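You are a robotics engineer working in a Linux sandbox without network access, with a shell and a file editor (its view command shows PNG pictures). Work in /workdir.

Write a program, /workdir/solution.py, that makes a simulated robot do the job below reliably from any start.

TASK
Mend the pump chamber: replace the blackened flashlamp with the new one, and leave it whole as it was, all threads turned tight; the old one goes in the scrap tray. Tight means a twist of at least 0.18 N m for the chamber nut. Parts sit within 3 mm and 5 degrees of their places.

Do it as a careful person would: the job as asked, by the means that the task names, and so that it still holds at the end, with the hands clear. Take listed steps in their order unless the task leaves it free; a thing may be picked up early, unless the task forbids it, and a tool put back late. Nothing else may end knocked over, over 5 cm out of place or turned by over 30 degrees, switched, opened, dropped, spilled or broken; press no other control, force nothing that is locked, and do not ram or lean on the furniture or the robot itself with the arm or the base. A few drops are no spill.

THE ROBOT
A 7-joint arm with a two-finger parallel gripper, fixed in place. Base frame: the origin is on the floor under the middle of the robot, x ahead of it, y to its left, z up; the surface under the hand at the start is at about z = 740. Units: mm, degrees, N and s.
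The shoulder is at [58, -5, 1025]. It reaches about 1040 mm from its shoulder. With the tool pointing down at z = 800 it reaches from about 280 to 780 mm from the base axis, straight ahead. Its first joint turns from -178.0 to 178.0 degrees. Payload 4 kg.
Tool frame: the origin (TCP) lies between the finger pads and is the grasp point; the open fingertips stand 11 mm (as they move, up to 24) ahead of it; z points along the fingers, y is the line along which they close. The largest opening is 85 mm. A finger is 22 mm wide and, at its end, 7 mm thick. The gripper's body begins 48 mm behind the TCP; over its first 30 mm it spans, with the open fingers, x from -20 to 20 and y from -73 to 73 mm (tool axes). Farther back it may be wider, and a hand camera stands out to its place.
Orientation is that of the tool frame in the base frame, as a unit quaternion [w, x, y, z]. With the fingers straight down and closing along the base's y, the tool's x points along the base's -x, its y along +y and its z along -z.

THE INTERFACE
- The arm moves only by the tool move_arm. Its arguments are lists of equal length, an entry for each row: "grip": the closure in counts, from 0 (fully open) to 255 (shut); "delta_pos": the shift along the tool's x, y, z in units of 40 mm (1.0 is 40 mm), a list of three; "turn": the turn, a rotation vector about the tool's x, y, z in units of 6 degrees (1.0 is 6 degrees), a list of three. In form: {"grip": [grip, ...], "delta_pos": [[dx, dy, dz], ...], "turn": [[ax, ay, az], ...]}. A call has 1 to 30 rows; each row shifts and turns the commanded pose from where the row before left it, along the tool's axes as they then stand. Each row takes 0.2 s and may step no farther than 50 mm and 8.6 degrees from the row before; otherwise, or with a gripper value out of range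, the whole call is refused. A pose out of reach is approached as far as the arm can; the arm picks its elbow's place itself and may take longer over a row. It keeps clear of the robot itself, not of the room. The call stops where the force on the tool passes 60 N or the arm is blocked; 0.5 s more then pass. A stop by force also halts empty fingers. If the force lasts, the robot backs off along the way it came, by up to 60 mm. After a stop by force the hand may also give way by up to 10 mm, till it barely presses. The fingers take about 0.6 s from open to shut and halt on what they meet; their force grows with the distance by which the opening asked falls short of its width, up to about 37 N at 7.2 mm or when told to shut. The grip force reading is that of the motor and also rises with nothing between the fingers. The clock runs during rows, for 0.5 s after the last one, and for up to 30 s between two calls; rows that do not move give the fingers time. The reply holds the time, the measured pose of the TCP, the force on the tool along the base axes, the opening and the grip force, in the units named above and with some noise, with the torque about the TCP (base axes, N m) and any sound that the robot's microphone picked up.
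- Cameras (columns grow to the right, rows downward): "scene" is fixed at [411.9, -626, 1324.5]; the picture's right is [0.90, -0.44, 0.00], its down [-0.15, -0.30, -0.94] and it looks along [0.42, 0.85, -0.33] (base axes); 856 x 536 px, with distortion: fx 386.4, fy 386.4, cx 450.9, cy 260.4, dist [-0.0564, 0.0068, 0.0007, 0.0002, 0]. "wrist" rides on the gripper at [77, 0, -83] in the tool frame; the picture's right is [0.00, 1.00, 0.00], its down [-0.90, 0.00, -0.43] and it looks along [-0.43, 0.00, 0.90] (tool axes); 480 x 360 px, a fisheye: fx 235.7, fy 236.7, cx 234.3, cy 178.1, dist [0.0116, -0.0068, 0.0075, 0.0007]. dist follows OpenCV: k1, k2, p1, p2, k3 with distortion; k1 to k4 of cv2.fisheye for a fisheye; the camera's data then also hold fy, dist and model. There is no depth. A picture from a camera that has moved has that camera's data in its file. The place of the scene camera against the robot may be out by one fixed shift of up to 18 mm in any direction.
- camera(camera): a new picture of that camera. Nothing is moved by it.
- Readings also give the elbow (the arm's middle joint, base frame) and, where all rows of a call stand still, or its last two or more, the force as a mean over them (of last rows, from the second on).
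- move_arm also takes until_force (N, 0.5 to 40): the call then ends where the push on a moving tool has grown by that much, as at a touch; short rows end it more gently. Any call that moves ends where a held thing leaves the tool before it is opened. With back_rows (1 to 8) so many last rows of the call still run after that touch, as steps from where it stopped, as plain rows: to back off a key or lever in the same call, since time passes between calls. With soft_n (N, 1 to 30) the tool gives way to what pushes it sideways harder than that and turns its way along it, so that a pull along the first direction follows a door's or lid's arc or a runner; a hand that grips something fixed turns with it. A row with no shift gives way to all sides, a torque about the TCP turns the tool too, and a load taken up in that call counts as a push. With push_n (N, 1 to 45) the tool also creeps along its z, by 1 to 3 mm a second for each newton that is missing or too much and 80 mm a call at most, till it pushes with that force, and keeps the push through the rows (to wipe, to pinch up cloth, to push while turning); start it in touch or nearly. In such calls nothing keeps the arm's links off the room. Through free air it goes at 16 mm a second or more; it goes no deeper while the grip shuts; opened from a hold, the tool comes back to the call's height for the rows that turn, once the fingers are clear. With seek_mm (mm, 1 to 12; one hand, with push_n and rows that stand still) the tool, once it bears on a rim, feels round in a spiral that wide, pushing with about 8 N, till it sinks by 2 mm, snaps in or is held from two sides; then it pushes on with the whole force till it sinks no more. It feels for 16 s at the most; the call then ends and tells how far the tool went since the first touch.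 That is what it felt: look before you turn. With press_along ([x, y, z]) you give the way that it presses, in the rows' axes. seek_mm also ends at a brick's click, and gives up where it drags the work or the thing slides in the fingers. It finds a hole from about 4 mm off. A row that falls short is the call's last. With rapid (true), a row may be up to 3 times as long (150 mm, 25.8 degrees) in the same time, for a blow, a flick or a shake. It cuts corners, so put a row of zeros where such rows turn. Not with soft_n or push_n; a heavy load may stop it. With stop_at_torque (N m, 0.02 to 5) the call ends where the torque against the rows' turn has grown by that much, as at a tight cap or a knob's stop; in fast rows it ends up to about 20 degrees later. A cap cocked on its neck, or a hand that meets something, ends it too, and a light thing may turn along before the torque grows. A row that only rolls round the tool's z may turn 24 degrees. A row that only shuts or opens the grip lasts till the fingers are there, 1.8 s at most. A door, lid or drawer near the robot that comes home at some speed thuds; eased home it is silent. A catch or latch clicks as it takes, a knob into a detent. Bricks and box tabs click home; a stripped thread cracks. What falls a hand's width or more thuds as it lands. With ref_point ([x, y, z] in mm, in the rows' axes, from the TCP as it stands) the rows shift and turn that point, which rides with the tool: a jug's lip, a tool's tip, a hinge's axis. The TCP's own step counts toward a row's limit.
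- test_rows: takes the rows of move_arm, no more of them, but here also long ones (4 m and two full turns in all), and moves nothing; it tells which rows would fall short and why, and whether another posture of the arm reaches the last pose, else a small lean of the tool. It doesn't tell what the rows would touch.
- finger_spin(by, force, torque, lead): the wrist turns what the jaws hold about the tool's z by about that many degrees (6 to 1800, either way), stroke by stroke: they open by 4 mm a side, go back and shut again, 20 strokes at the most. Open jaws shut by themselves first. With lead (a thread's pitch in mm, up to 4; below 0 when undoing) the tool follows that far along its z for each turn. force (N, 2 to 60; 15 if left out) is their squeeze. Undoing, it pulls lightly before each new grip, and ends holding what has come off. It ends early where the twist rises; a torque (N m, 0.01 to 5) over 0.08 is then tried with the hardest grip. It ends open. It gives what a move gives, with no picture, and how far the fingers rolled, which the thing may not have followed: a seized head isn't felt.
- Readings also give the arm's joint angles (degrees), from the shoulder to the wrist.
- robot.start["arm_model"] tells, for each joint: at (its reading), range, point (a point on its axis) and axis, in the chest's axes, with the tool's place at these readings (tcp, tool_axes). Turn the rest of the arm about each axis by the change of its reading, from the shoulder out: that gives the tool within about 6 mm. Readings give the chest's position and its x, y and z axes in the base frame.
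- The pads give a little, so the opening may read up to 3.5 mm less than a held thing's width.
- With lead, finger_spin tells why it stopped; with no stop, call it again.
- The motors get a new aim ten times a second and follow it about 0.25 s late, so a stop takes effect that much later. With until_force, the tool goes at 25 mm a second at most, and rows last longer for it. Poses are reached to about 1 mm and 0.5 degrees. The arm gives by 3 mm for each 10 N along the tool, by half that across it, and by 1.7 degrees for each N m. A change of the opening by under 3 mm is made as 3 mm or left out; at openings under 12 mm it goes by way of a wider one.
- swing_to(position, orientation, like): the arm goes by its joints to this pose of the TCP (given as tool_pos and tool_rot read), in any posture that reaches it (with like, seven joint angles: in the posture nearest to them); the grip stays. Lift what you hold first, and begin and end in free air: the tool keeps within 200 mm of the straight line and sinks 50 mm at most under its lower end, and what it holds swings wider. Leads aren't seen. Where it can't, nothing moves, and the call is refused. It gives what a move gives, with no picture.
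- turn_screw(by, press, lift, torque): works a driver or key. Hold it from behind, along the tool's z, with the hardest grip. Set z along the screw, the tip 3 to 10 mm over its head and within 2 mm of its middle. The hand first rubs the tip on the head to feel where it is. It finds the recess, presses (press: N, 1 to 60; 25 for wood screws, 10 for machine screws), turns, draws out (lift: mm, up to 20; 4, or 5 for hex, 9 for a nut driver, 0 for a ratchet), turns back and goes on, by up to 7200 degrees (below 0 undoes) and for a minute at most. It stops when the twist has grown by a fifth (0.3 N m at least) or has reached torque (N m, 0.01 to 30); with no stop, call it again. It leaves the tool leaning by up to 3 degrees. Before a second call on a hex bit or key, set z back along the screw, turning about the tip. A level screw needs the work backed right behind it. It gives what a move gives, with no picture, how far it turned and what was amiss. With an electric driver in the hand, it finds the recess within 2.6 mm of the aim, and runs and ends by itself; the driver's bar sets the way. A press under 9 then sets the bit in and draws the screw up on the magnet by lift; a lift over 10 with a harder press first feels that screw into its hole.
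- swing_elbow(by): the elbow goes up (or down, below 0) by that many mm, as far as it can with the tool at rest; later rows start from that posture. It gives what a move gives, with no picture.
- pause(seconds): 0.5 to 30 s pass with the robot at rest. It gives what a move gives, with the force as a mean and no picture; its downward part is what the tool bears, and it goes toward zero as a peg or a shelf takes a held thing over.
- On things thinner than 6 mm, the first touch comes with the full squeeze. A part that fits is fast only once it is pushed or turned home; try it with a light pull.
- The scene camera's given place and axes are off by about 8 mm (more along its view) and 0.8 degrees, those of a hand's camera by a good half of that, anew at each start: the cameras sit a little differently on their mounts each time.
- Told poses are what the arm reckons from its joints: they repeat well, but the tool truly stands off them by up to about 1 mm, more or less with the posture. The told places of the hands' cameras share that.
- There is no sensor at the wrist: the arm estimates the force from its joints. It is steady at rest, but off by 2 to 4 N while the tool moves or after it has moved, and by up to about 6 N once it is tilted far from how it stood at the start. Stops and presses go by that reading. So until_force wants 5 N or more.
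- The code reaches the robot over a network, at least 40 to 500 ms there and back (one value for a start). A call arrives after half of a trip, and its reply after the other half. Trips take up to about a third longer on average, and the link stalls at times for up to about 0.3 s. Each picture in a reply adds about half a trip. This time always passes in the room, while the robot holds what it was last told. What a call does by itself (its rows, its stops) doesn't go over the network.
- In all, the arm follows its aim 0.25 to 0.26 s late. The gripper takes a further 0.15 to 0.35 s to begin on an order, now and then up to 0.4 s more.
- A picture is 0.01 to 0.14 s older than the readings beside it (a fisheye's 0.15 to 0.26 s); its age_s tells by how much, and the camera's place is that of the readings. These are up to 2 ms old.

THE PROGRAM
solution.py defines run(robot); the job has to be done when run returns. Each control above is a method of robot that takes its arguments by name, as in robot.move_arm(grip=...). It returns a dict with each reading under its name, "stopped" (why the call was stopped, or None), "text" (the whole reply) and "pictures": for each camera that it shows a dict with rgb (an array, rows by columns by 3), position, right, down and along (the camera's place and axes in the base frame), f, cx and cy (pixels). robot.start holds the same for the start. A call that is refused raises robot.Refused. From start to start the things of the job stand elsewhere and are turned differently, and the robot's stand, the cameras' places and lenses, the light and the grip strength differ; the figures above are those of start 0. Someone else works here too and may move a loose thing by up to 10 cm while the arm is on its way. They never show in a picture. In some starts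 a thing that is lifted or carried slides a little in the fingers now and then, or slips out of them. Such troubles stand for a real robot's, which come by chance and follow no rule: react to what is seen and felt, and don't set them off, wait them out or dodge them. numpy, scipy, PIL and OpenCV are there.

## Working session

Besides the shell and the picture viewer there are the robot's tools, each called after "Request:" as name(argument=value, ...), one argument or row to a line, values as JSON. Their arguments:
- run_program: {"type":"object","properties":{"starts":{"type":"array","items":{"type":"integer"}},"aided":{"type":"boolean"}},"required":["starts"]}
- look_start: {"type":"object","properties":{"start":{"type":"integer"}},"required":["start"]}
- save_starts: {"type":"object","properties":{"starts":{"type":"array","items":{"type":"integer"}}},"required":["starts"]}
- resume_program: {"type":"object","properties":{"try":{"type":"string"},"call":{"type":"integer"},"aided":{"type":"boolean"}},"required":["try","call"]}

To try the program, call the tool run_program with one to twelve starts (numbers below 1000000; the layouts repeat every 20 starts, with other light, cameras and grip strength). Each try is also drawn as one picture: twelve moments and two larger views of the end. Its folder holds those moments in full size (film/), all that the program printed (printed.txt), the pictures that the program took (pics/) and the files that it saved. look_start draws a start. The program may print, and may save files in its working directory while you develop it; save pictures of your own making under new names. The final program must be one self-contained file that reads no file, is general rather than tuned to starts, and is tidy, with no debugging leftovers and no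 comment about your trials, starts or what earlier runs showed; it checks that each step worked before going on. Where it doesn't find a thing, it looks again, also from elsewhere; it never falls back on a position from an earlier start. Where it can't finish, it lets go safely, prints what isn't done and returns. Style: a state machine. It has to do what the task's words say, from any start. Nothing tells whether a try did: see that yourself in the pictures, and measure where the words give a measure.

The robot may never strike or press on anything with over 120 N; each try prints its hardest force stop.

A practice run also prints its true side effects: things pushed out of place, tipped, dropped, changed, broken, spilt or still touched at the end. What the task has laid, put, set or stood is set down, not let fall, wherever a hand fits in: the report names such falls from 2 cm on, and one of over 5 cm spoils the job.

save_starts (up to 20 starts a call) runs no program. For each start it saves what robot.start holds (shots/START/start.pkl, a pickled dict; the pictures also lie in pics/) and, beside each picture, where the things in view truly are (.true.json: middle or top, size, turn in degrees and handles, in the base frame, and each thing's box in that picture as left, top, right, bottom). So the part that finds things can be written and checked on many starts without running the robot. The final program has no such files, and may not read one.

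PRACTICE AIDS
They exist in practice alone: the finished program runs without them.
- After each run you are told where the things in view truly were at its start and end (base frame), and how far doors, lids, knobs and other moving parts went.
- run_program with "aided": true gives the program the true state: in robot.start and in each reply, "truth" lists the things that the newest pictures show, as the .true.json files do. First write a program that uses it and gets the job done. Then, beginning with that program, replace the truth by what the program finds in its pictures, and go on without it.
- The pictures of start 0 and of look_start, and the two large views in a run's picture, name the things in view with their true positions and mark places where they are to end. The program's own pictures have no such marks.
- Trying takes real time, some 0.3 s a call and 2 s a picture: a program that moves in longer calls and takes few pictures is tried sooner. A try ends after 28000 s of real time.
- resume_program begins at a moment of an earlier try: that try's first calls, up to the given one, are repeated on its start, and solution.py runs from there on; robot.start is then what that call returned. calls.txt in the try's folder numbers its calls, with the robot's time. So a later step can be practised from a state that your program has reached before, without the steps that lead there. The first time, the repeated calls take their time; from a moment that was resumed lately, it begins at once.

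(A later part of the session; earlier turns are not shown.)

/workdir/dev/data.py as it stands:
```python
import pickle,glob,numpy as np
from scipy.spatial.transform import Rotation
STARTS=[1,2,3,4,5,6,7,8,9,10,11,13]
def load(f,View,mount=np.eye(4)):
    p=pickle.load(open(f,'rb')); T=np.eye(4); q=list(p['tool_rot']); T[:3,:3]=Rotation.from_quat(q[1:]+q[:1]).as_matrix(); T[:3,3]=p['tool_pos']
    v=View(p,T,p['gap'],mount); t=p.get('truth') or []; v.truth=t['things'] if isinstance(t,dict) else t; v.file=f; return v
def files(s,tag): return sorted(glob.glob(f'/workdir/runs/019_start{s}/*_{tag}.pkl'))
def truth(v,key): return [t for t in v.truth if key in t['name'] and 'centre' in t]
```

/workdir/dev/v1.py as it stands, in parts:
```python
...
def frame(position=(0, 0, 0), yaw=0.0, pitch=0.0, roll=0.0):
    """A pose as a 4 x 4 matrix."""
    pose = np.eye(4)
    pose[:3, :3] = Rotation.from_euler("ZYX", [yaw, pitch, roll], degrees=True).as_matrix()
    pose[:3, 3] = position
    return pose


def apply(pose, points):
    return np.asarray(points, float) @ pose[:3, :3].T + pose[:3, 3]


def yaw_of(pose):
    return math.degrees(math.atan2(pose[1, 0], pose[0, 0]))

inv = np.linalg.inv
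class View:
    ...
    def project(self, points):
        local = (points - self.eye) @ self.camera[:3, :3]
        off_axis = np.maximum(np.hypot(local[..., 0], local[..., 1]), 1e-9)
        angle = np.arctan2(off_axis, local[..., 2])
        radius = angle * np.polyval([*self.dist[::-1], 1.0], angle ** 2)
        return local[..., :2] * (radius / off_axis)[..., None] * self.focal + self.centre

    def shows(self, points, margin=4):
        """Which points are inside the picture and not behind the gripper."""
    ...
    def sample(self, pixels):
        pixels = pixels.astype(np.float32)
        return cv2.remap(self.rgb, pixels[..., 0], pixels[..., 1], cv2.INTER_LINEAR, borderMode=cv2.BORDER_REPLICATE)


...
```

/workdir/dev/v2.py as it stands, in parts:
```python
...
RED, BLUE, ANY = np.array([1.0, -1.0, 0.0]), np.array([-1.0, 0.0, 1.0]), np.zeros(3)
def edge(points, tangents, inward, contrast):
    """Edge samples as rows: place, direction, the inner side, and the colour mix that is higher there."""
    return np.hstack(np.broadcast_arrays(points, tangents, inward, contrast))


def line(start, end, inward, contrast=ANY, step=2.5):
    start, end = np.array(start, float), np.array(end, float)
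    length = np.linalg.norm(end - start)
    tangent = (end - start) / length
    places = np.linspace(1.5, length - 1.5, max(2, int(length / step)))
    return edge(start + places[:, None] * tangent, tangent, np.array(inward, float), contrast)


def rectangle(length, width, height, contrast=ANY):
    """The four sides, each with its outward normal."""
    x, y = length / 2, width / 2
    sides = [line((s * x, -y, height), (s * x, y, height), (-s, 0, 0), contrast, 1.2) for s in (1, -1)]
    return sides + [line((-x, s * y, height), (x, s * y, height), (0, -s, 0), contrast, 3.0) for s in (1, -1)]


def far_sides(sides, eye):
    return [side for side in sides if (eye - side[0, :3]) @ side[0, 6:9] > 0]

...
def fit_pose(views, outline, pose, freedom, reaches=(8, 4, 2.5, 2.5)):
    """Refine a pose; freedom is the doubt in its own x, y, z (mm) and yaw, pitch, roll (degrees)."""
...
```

View /workdir/v/b.png

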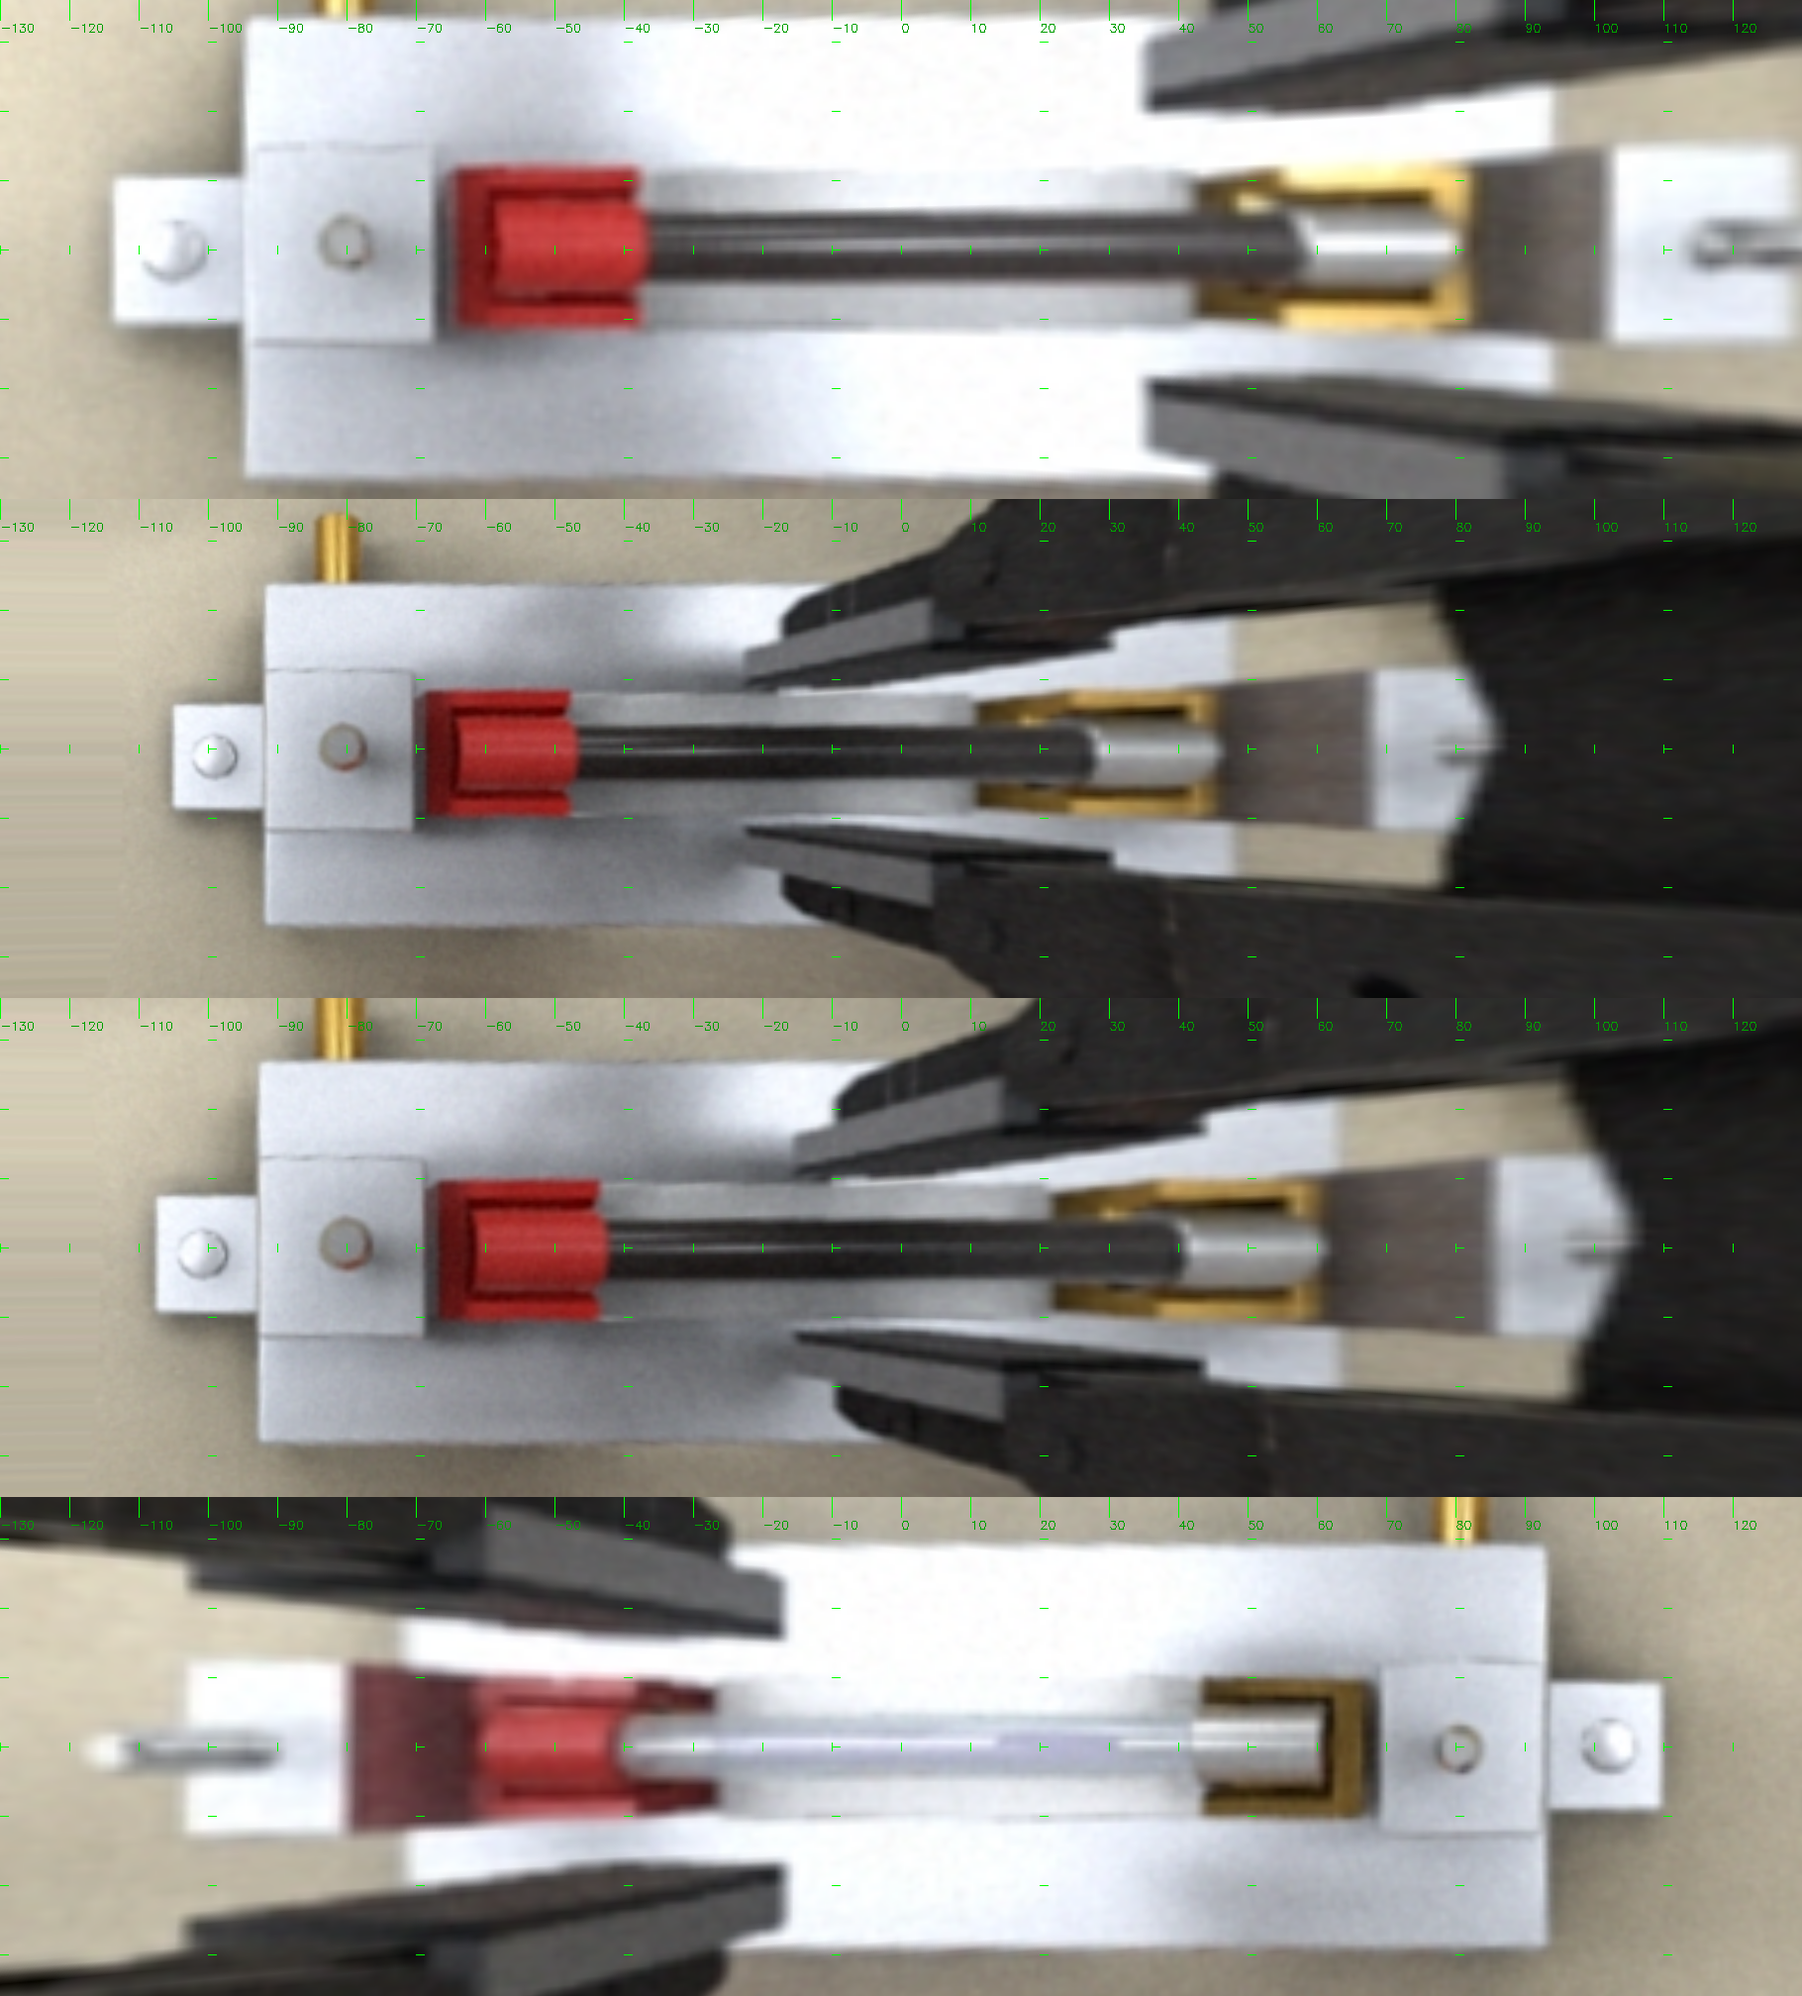

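```bash
cd /workdir && cat > dev/v3.py <<'E'
from v2 import *

def ring(radius, height, count, contrast=ANY):
    angles = np.linspace(0, 2 * math.pi, count, endpoint=False)
    radial = np.column_stack([np.cos(angles), np.sin(angles), 0 * angles])
    return edge(radius * radial + [0, 0, height], np.cross([0, 0, 1], radial), -radial, contrast)


def cover_outline(eye):
    return np.vstack(rectangle(89.9, 21.9, 17.5, -RED) + far_sides(rectangle(187.6, 49.6, 17.5, RED), eye))


def base_outline(eye):
    return np.vstack(rectangle(188, 66, 24, BLUE))


def nut_outline(eye):
    return np.vstack([ring(12.7, 7, 48), ring(3.1, 7, 20, np.array([-1.0, 0, 0]))])


def reflector_outline(eye):
    feet = [side for side in rectangle(81, 36, -15)[2:] if (eye - side[0, :3]) @ side[0, 6:9] < -10]
    return np.vstack(rectangle(81, 36, 15) + feet)


def tray_outline(eye):
    return np.vstack(far_sides(rectangle(165, 90, 11, -BLUE), eye))


def lamp_outline(eye):
    facing, distance = math.atan2(eye[2], eye[1]), max(math.hypot(eye[1], eye[2]), 7.0)
    axis = np.array([1.0, 0.0, 0.0])

    def radial(angles):
        return np.stack([0 * angles, np.cos(angles), np.sin(angles)], axis=-1)

    def arc(x, radius, inward, contrast, behind=False):
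        spokes = radial(facing + math.pi * behind + np.linspace(-0.9, 0.9, 9))
        return edge(x * axis + radius * spokes, np.cross(axis, spokes), inward * axis, contrast)

    edges = [arc(61, 6, -1, RED, eye[0] > 61), arc(-61, 6, 1, ANY), arc(43, 6 if eye[0] > 43 else 4.5, 1, RED)]
    for start, end, radius, contrast, step in ((43, 61, 6, RED, 1.5), (-43, 43, 4.5, ANY, 5), (-61, -43, 6, ANY, 1.5)):
        for spoke in radial(facing + math.acos(radius / distance) * np.array([1, -1])):
            edges.append(line(start * axis + radius * spoke, end * axis + radius * spoke, -spoke, contrast, step))
    return np.vstack(edges)
E
cat >> dev/data.py <<'E'
CAL=pickle.load(open('/workdir/dev/cal.pkl','rb'))
import cv2
def draw(M,v,pose,outline,size=(400,400),text=''):
    S=outline(M.apply(np.linalg.inv(pose),v.eye)); P=M.apply(pose,S[:,:3]); px=v.project(P); ok=v.shows(P)
    lo,hi=px.min(0)-14,px.max(0)+14; k=min(size[0]/(hi-lo)[0],size[1]/(hi-lo)[1]); c=(lo+hi)/2
    A=np.array([[k,0,size[0]/2-k*c[0]],[0,k,size[1]/2-k*c[1]]]); im=cv2.warpAffine(np.clip(v.rgb,0,255).astype(np.uint8)[...,::-1],A,size,flags=cv2.INTER_CUBIC)
    for p,o in zip(px@A[:,:2].T+A[:,2],ok): cv2.circle(im,tuple(np.round(p).astype(int).tolist()),1,(0,200,0) if o else (255,0,255),-1)
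    cv2.putText(im,text,(3,12),0,.4,(255,0,0)); return im
def sheet(ims,cols,out='/workdir/v/a.png'):
    ims=list(ims)
    while len(ims)%cols: ims.append(ims[0]*0)
    cv2.imwrite(out,np.vstack([np.hstack(ims[i:i+cols]) for i in range(0,len(ims),cols)]))
E
cat > dev/t4.py <<'E'
import sys; sys.path.insert(0,'dev')
import v3 as M
from v3 import *; from data import *
np.set_printoptions(precision=2,suppress=True,linewidth=200)
O={'nut':nut_outline,'cover':cover_outline,'refl':reflector_outline,'new':lamp_outline,'black':lamp_outline}
rng=np.random.default_rng(0)
for key in sys.argv[1].split(','):
  ims=[]
  for tag in ['find','hover','at','shut','up','over','pre','down','left']:
    R={0:[],1:[]}
    for s in STARTS:
        for f in files(s,tag+'_'+key):
            v=load(f,View,CAL[s][0]); T=sorted(truth(v,key),key=lambda t:np.linalg.norm(t['centre']-v.tool[:3,3]))
            if not T: continue
            t=T[0]; P0=frame(t['centre'],t['yaw']); P0[2,3]+=.5*(key=='cover')
            if np.linalg.norm((t['centre']-v.tool[:3,3])[:2])>30: continue
            if tag in('find','hover','at','left'):
                P,sc=fit_pose([v],O[key],P0@frame([*rng.uniform(-2,2,2),0],rng.uniform(-2,2)),[5,5,0,5*(key!='nut'),0,0])
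            else:
                if key=='nut': P0=frame(t['centre'],yaw_of(v.tool))
                P,sc=fit_pose([v],O[key],P0@frame([rng.uniform(-1,1),0,rng.uniform(-2,2)]),[3,1,5,1*(key!='nut'),3*(key!='nut'),0])
            D=inv(P0)@P; d=v.tool[:3,:3].T@(P[:3,3]-P0[:3,3]); over=int(np.linalg.norm((P0-CAL[s][1])[0,3])<8 and np.linalg.norm((P0-CAL[s][1])[1,3])<90)
            R[over].append([*d,*Rotation.from_matrix(D[:3,:3]).as_euler('ZYX',degrees=True)[:2],sc])
            if tag in sys.argv[2:] : ims.append(draw(M,v,P,O[key],(240,240) if key=='nut' else (160,480),f'{s} {tag} {sc:.2f}'))
    for o in R:
        if R[o]: A=np.array(R[o]); print(key,tag,'chamber' if o else 'bench',len(A),'mean',A.mean(0),'sd',A.std(0)[:5],'minsc',round(A[:,5].min(),2))
  if ims: sheet(ims[:48],8 if key=='nut' else 12)
E
time python3 dev/t4.py new at up pre
```

```text
new find bench 13 mean [ 0.51 -0.08 -0.   -0.16  0.    0.76] sd [0.83 1.15 0.   1.53 0.  ] minsc 0.69
new hover bench 13 mean [ 0.15  0.1  -0.   -0.53  0.    0.75] sd [0.96 1.16 0.   1.15 0.  ] minsc 0.62
new at bench 12 mean [-0.18 -0.    0.   -0.53  0.    0.83] sd [0.56 0.62 0.   0.53 0.  ] minsc 0.69
new shut bench 12 mean [-1.67  0.08  4.75 -0.29 -3.65  0.86] sd [2.04 0.66 6.36 0.55 5.29] minsc 0.72
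new up bench 12 mean [-0.13 -0.13  1.35 -0.28 -1.43  0.9 ] sd [1.5  0.42 3.24 0.44 4.29] minsc 0.83
new over chamber 12 mean [ 0.93  0.01 -1.07 -0.23  0.07  0.83] sd [1.3  0.31 1.22 0.4  0.95] minsc 0.66
new pre chamber 12 mean [ 0.99  0.01 -2.43 -0.09  1.23  0.78] sd [1.54 0.4  3.17 0.47 2.84] minsc 0.62
new down chamber 12 mean [-3.3   0.11  7.15 -0.01 -3.93  0.81] sd [2.24 0.5  5.83 0.34 7.25] minsc 0.68
new left chamber 12 mean [-0.18 -0.11  0.    0.27  0.    0.75] sd [0.76 0.58 0.   1.11 0.  ] minsc 0.62
real	0m2.402s
user	0m2.478s
sys	0m0.088s
```

View /workdir/v/a.png

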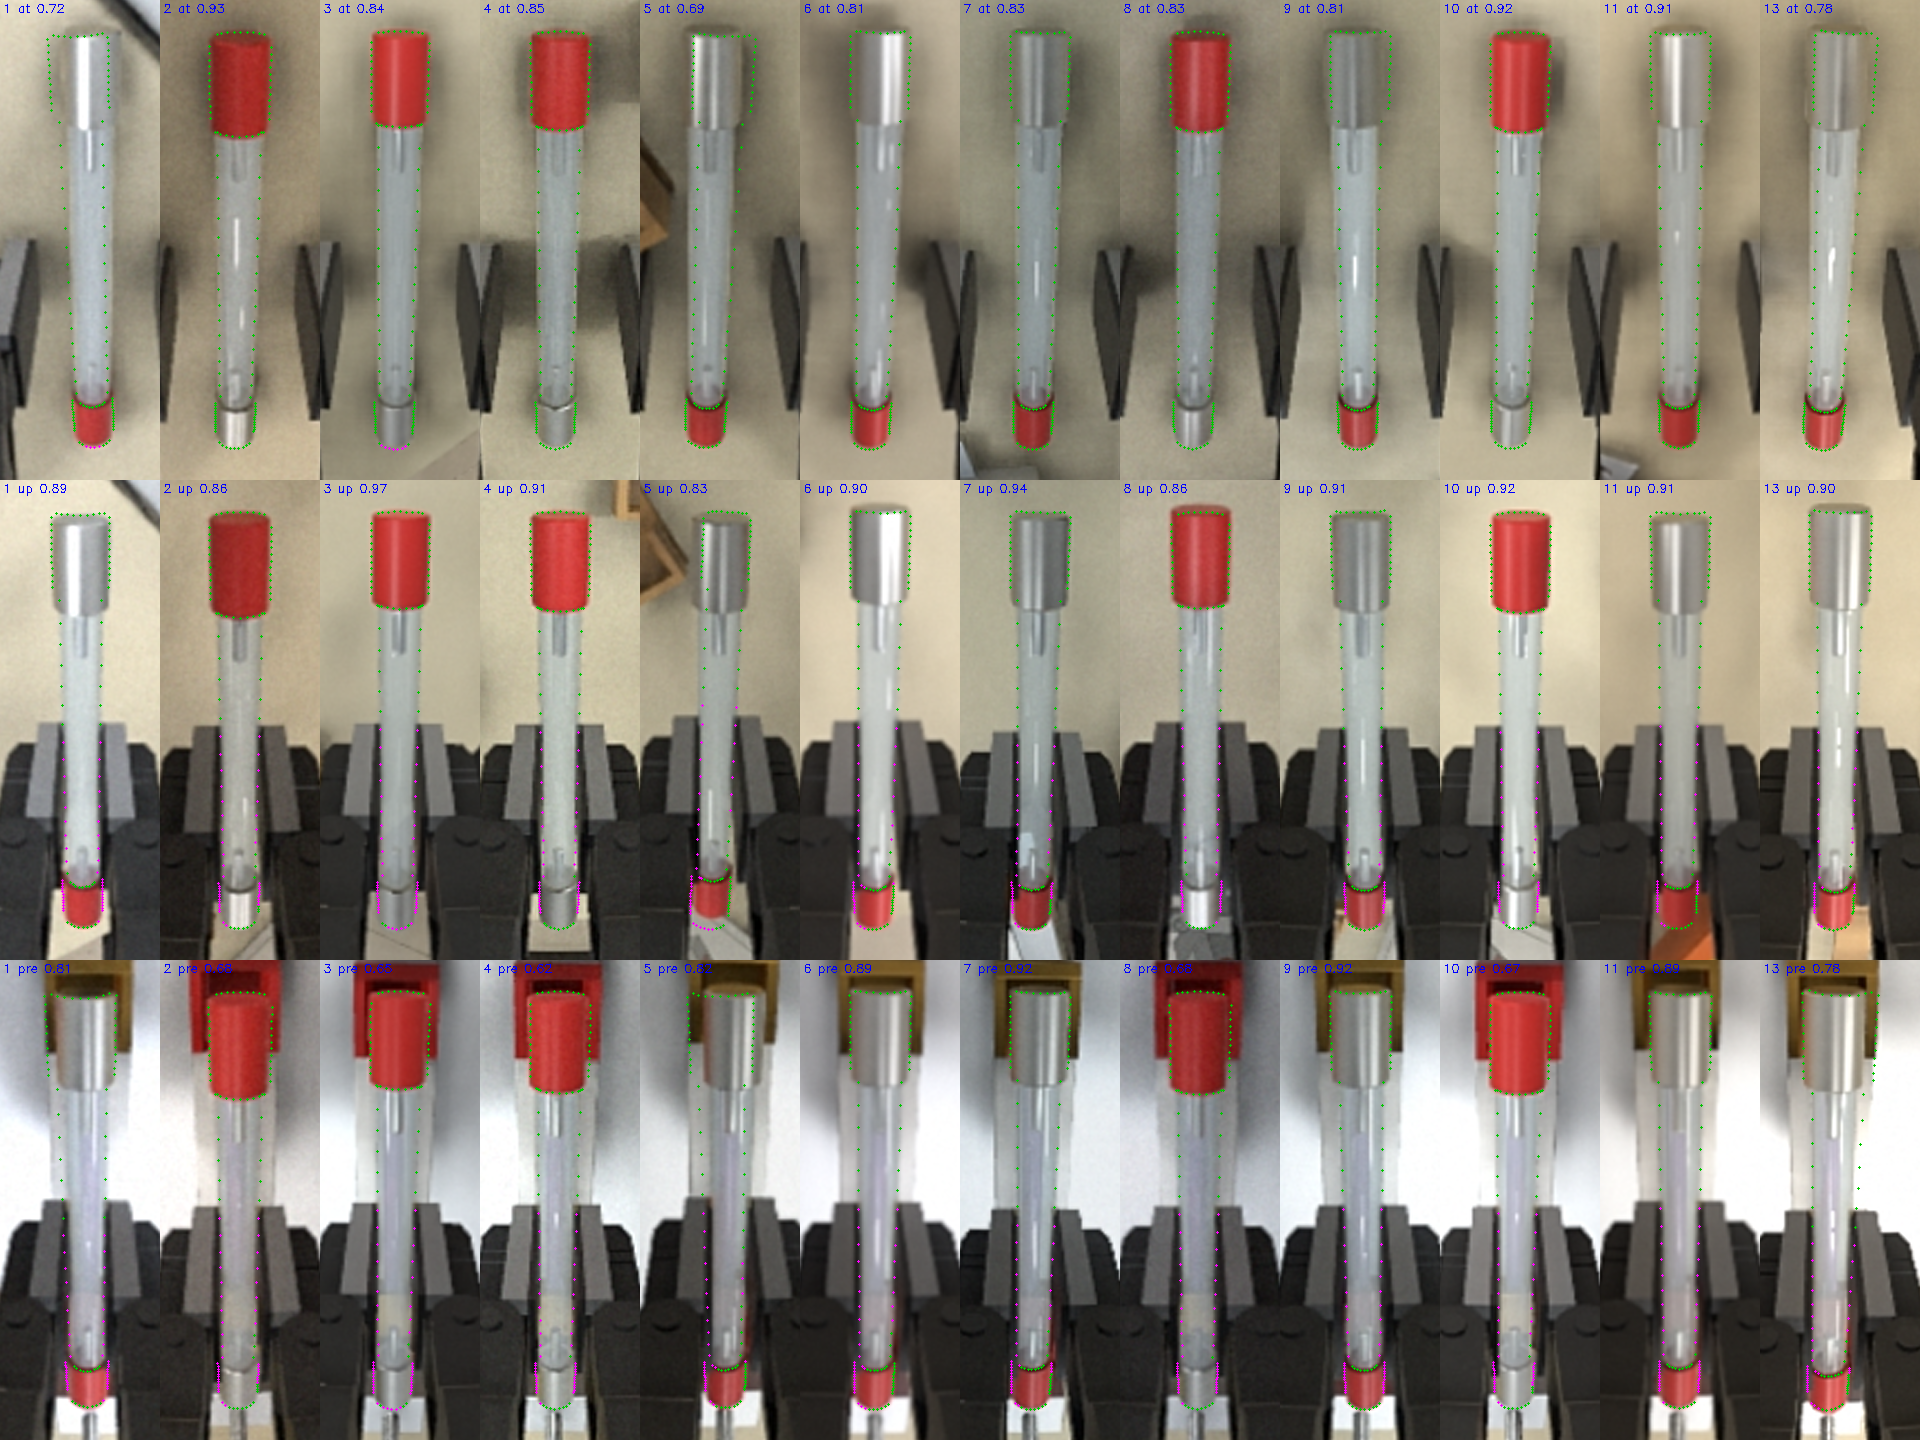

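```bash
cd /workdir && cat > dev/t5.py <<'E'
import sys; sys.path.insert(0,'dev')
import v3 as M
from v3 import *; from data import *
np.set_printoptions(precision=2,suppress=True,linewidth=200)
ims=[]
for s in STARTS:
    G=[]
    a,b=np.meshgrid(np.arange(-120,120,4.),np.r_[-120:-70:4.,70:120:4.]); P=apply(CAL[s][1],np.stack([a,b,a*0-61],-1))
    for f in files(s,'*')[::3]:
        v=load(f,View,CAL[s][0]); ok=v.shows(P)
        if ok.sum()<500: continue
        c=np.median(v.sample(v.project(P))[ok],0); G.append([c[0]/c[1],c[2]/c[1],c[1]])
    G=np.array(G); print(s,np.median(G,0),np.percentile(G,10,axis=0),np.percentile(G,90,axis=0))
    g=np.median(G[:3],0); gain=1/np.array([g[0],1,g[1]])
    if s in(2,6,7,13):
        v=load(files(s,'find_new')[0],View,CAL[s][0]); w=load(files(s,'find_refl')[1],View,CAL[s][0])
        for x in(v,w):
            im=x.rgb*gain; ims+= [np.clip(im[...,::-1],0,255).astype(np.uint8), cv2.applyColorMap(np.clip(128+500*(im[...,2]-im[...,0])/(im.mean(2)+10),0,255).astype(np.uint8),cv2.COLORMAP_JET)]
sheet(ims,4)
E
python3 dev/t5.py
```

```text
1 [  1.07   0.88 195.52] [  1.05   0.76 148.89] [  1.4    0.89 210.98]
2 [  1.13   0.83 167.44] [  1.1    0.67 138.22] [  1.3    0.83 192.77]
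3 [  1.07   0.86 174.64] [  1.05   0.72 133.  ] [  1.33   0.86 192.09]
4 [  1.05   0.85 179.1 ] [  1.04   0.56 164.45] [  1.11   0.85 193.87]
5 [  1.07   0.84 160.35] [  1.06   0.59 109.49] [  1.43   0.85 169.23]
6 [  1.08   0.86 180.2 ] [  1.07   0.73 142.07] [  1.39   0.86 196.03]
7 [  1.05   0.86 163.18] [  1.03   0.73 117.56] [  1.4    0.87 177.48]
8 [  1.07   0.87 160.39] [  1.05   0.73 143.1 ] [  1.1    0.88 176.  ]
9 [  1.06   0.86 186.37] [  1.04   0.71 163.02] [  1.11   0.86 193.66]
10 [  1.09   0.85 201.69] [  1.06   0.62 145.22] [  1.46   0.86 209.98]
11 [  1.11   0.83 172.  ] [  1.09   0.56 127.85] [  1.47   0.83 186.25]
13 [  1.1    0.83 202.8 ] [  1.08   0.71 176.6 ] [  1.18   0.83 221.97]
```

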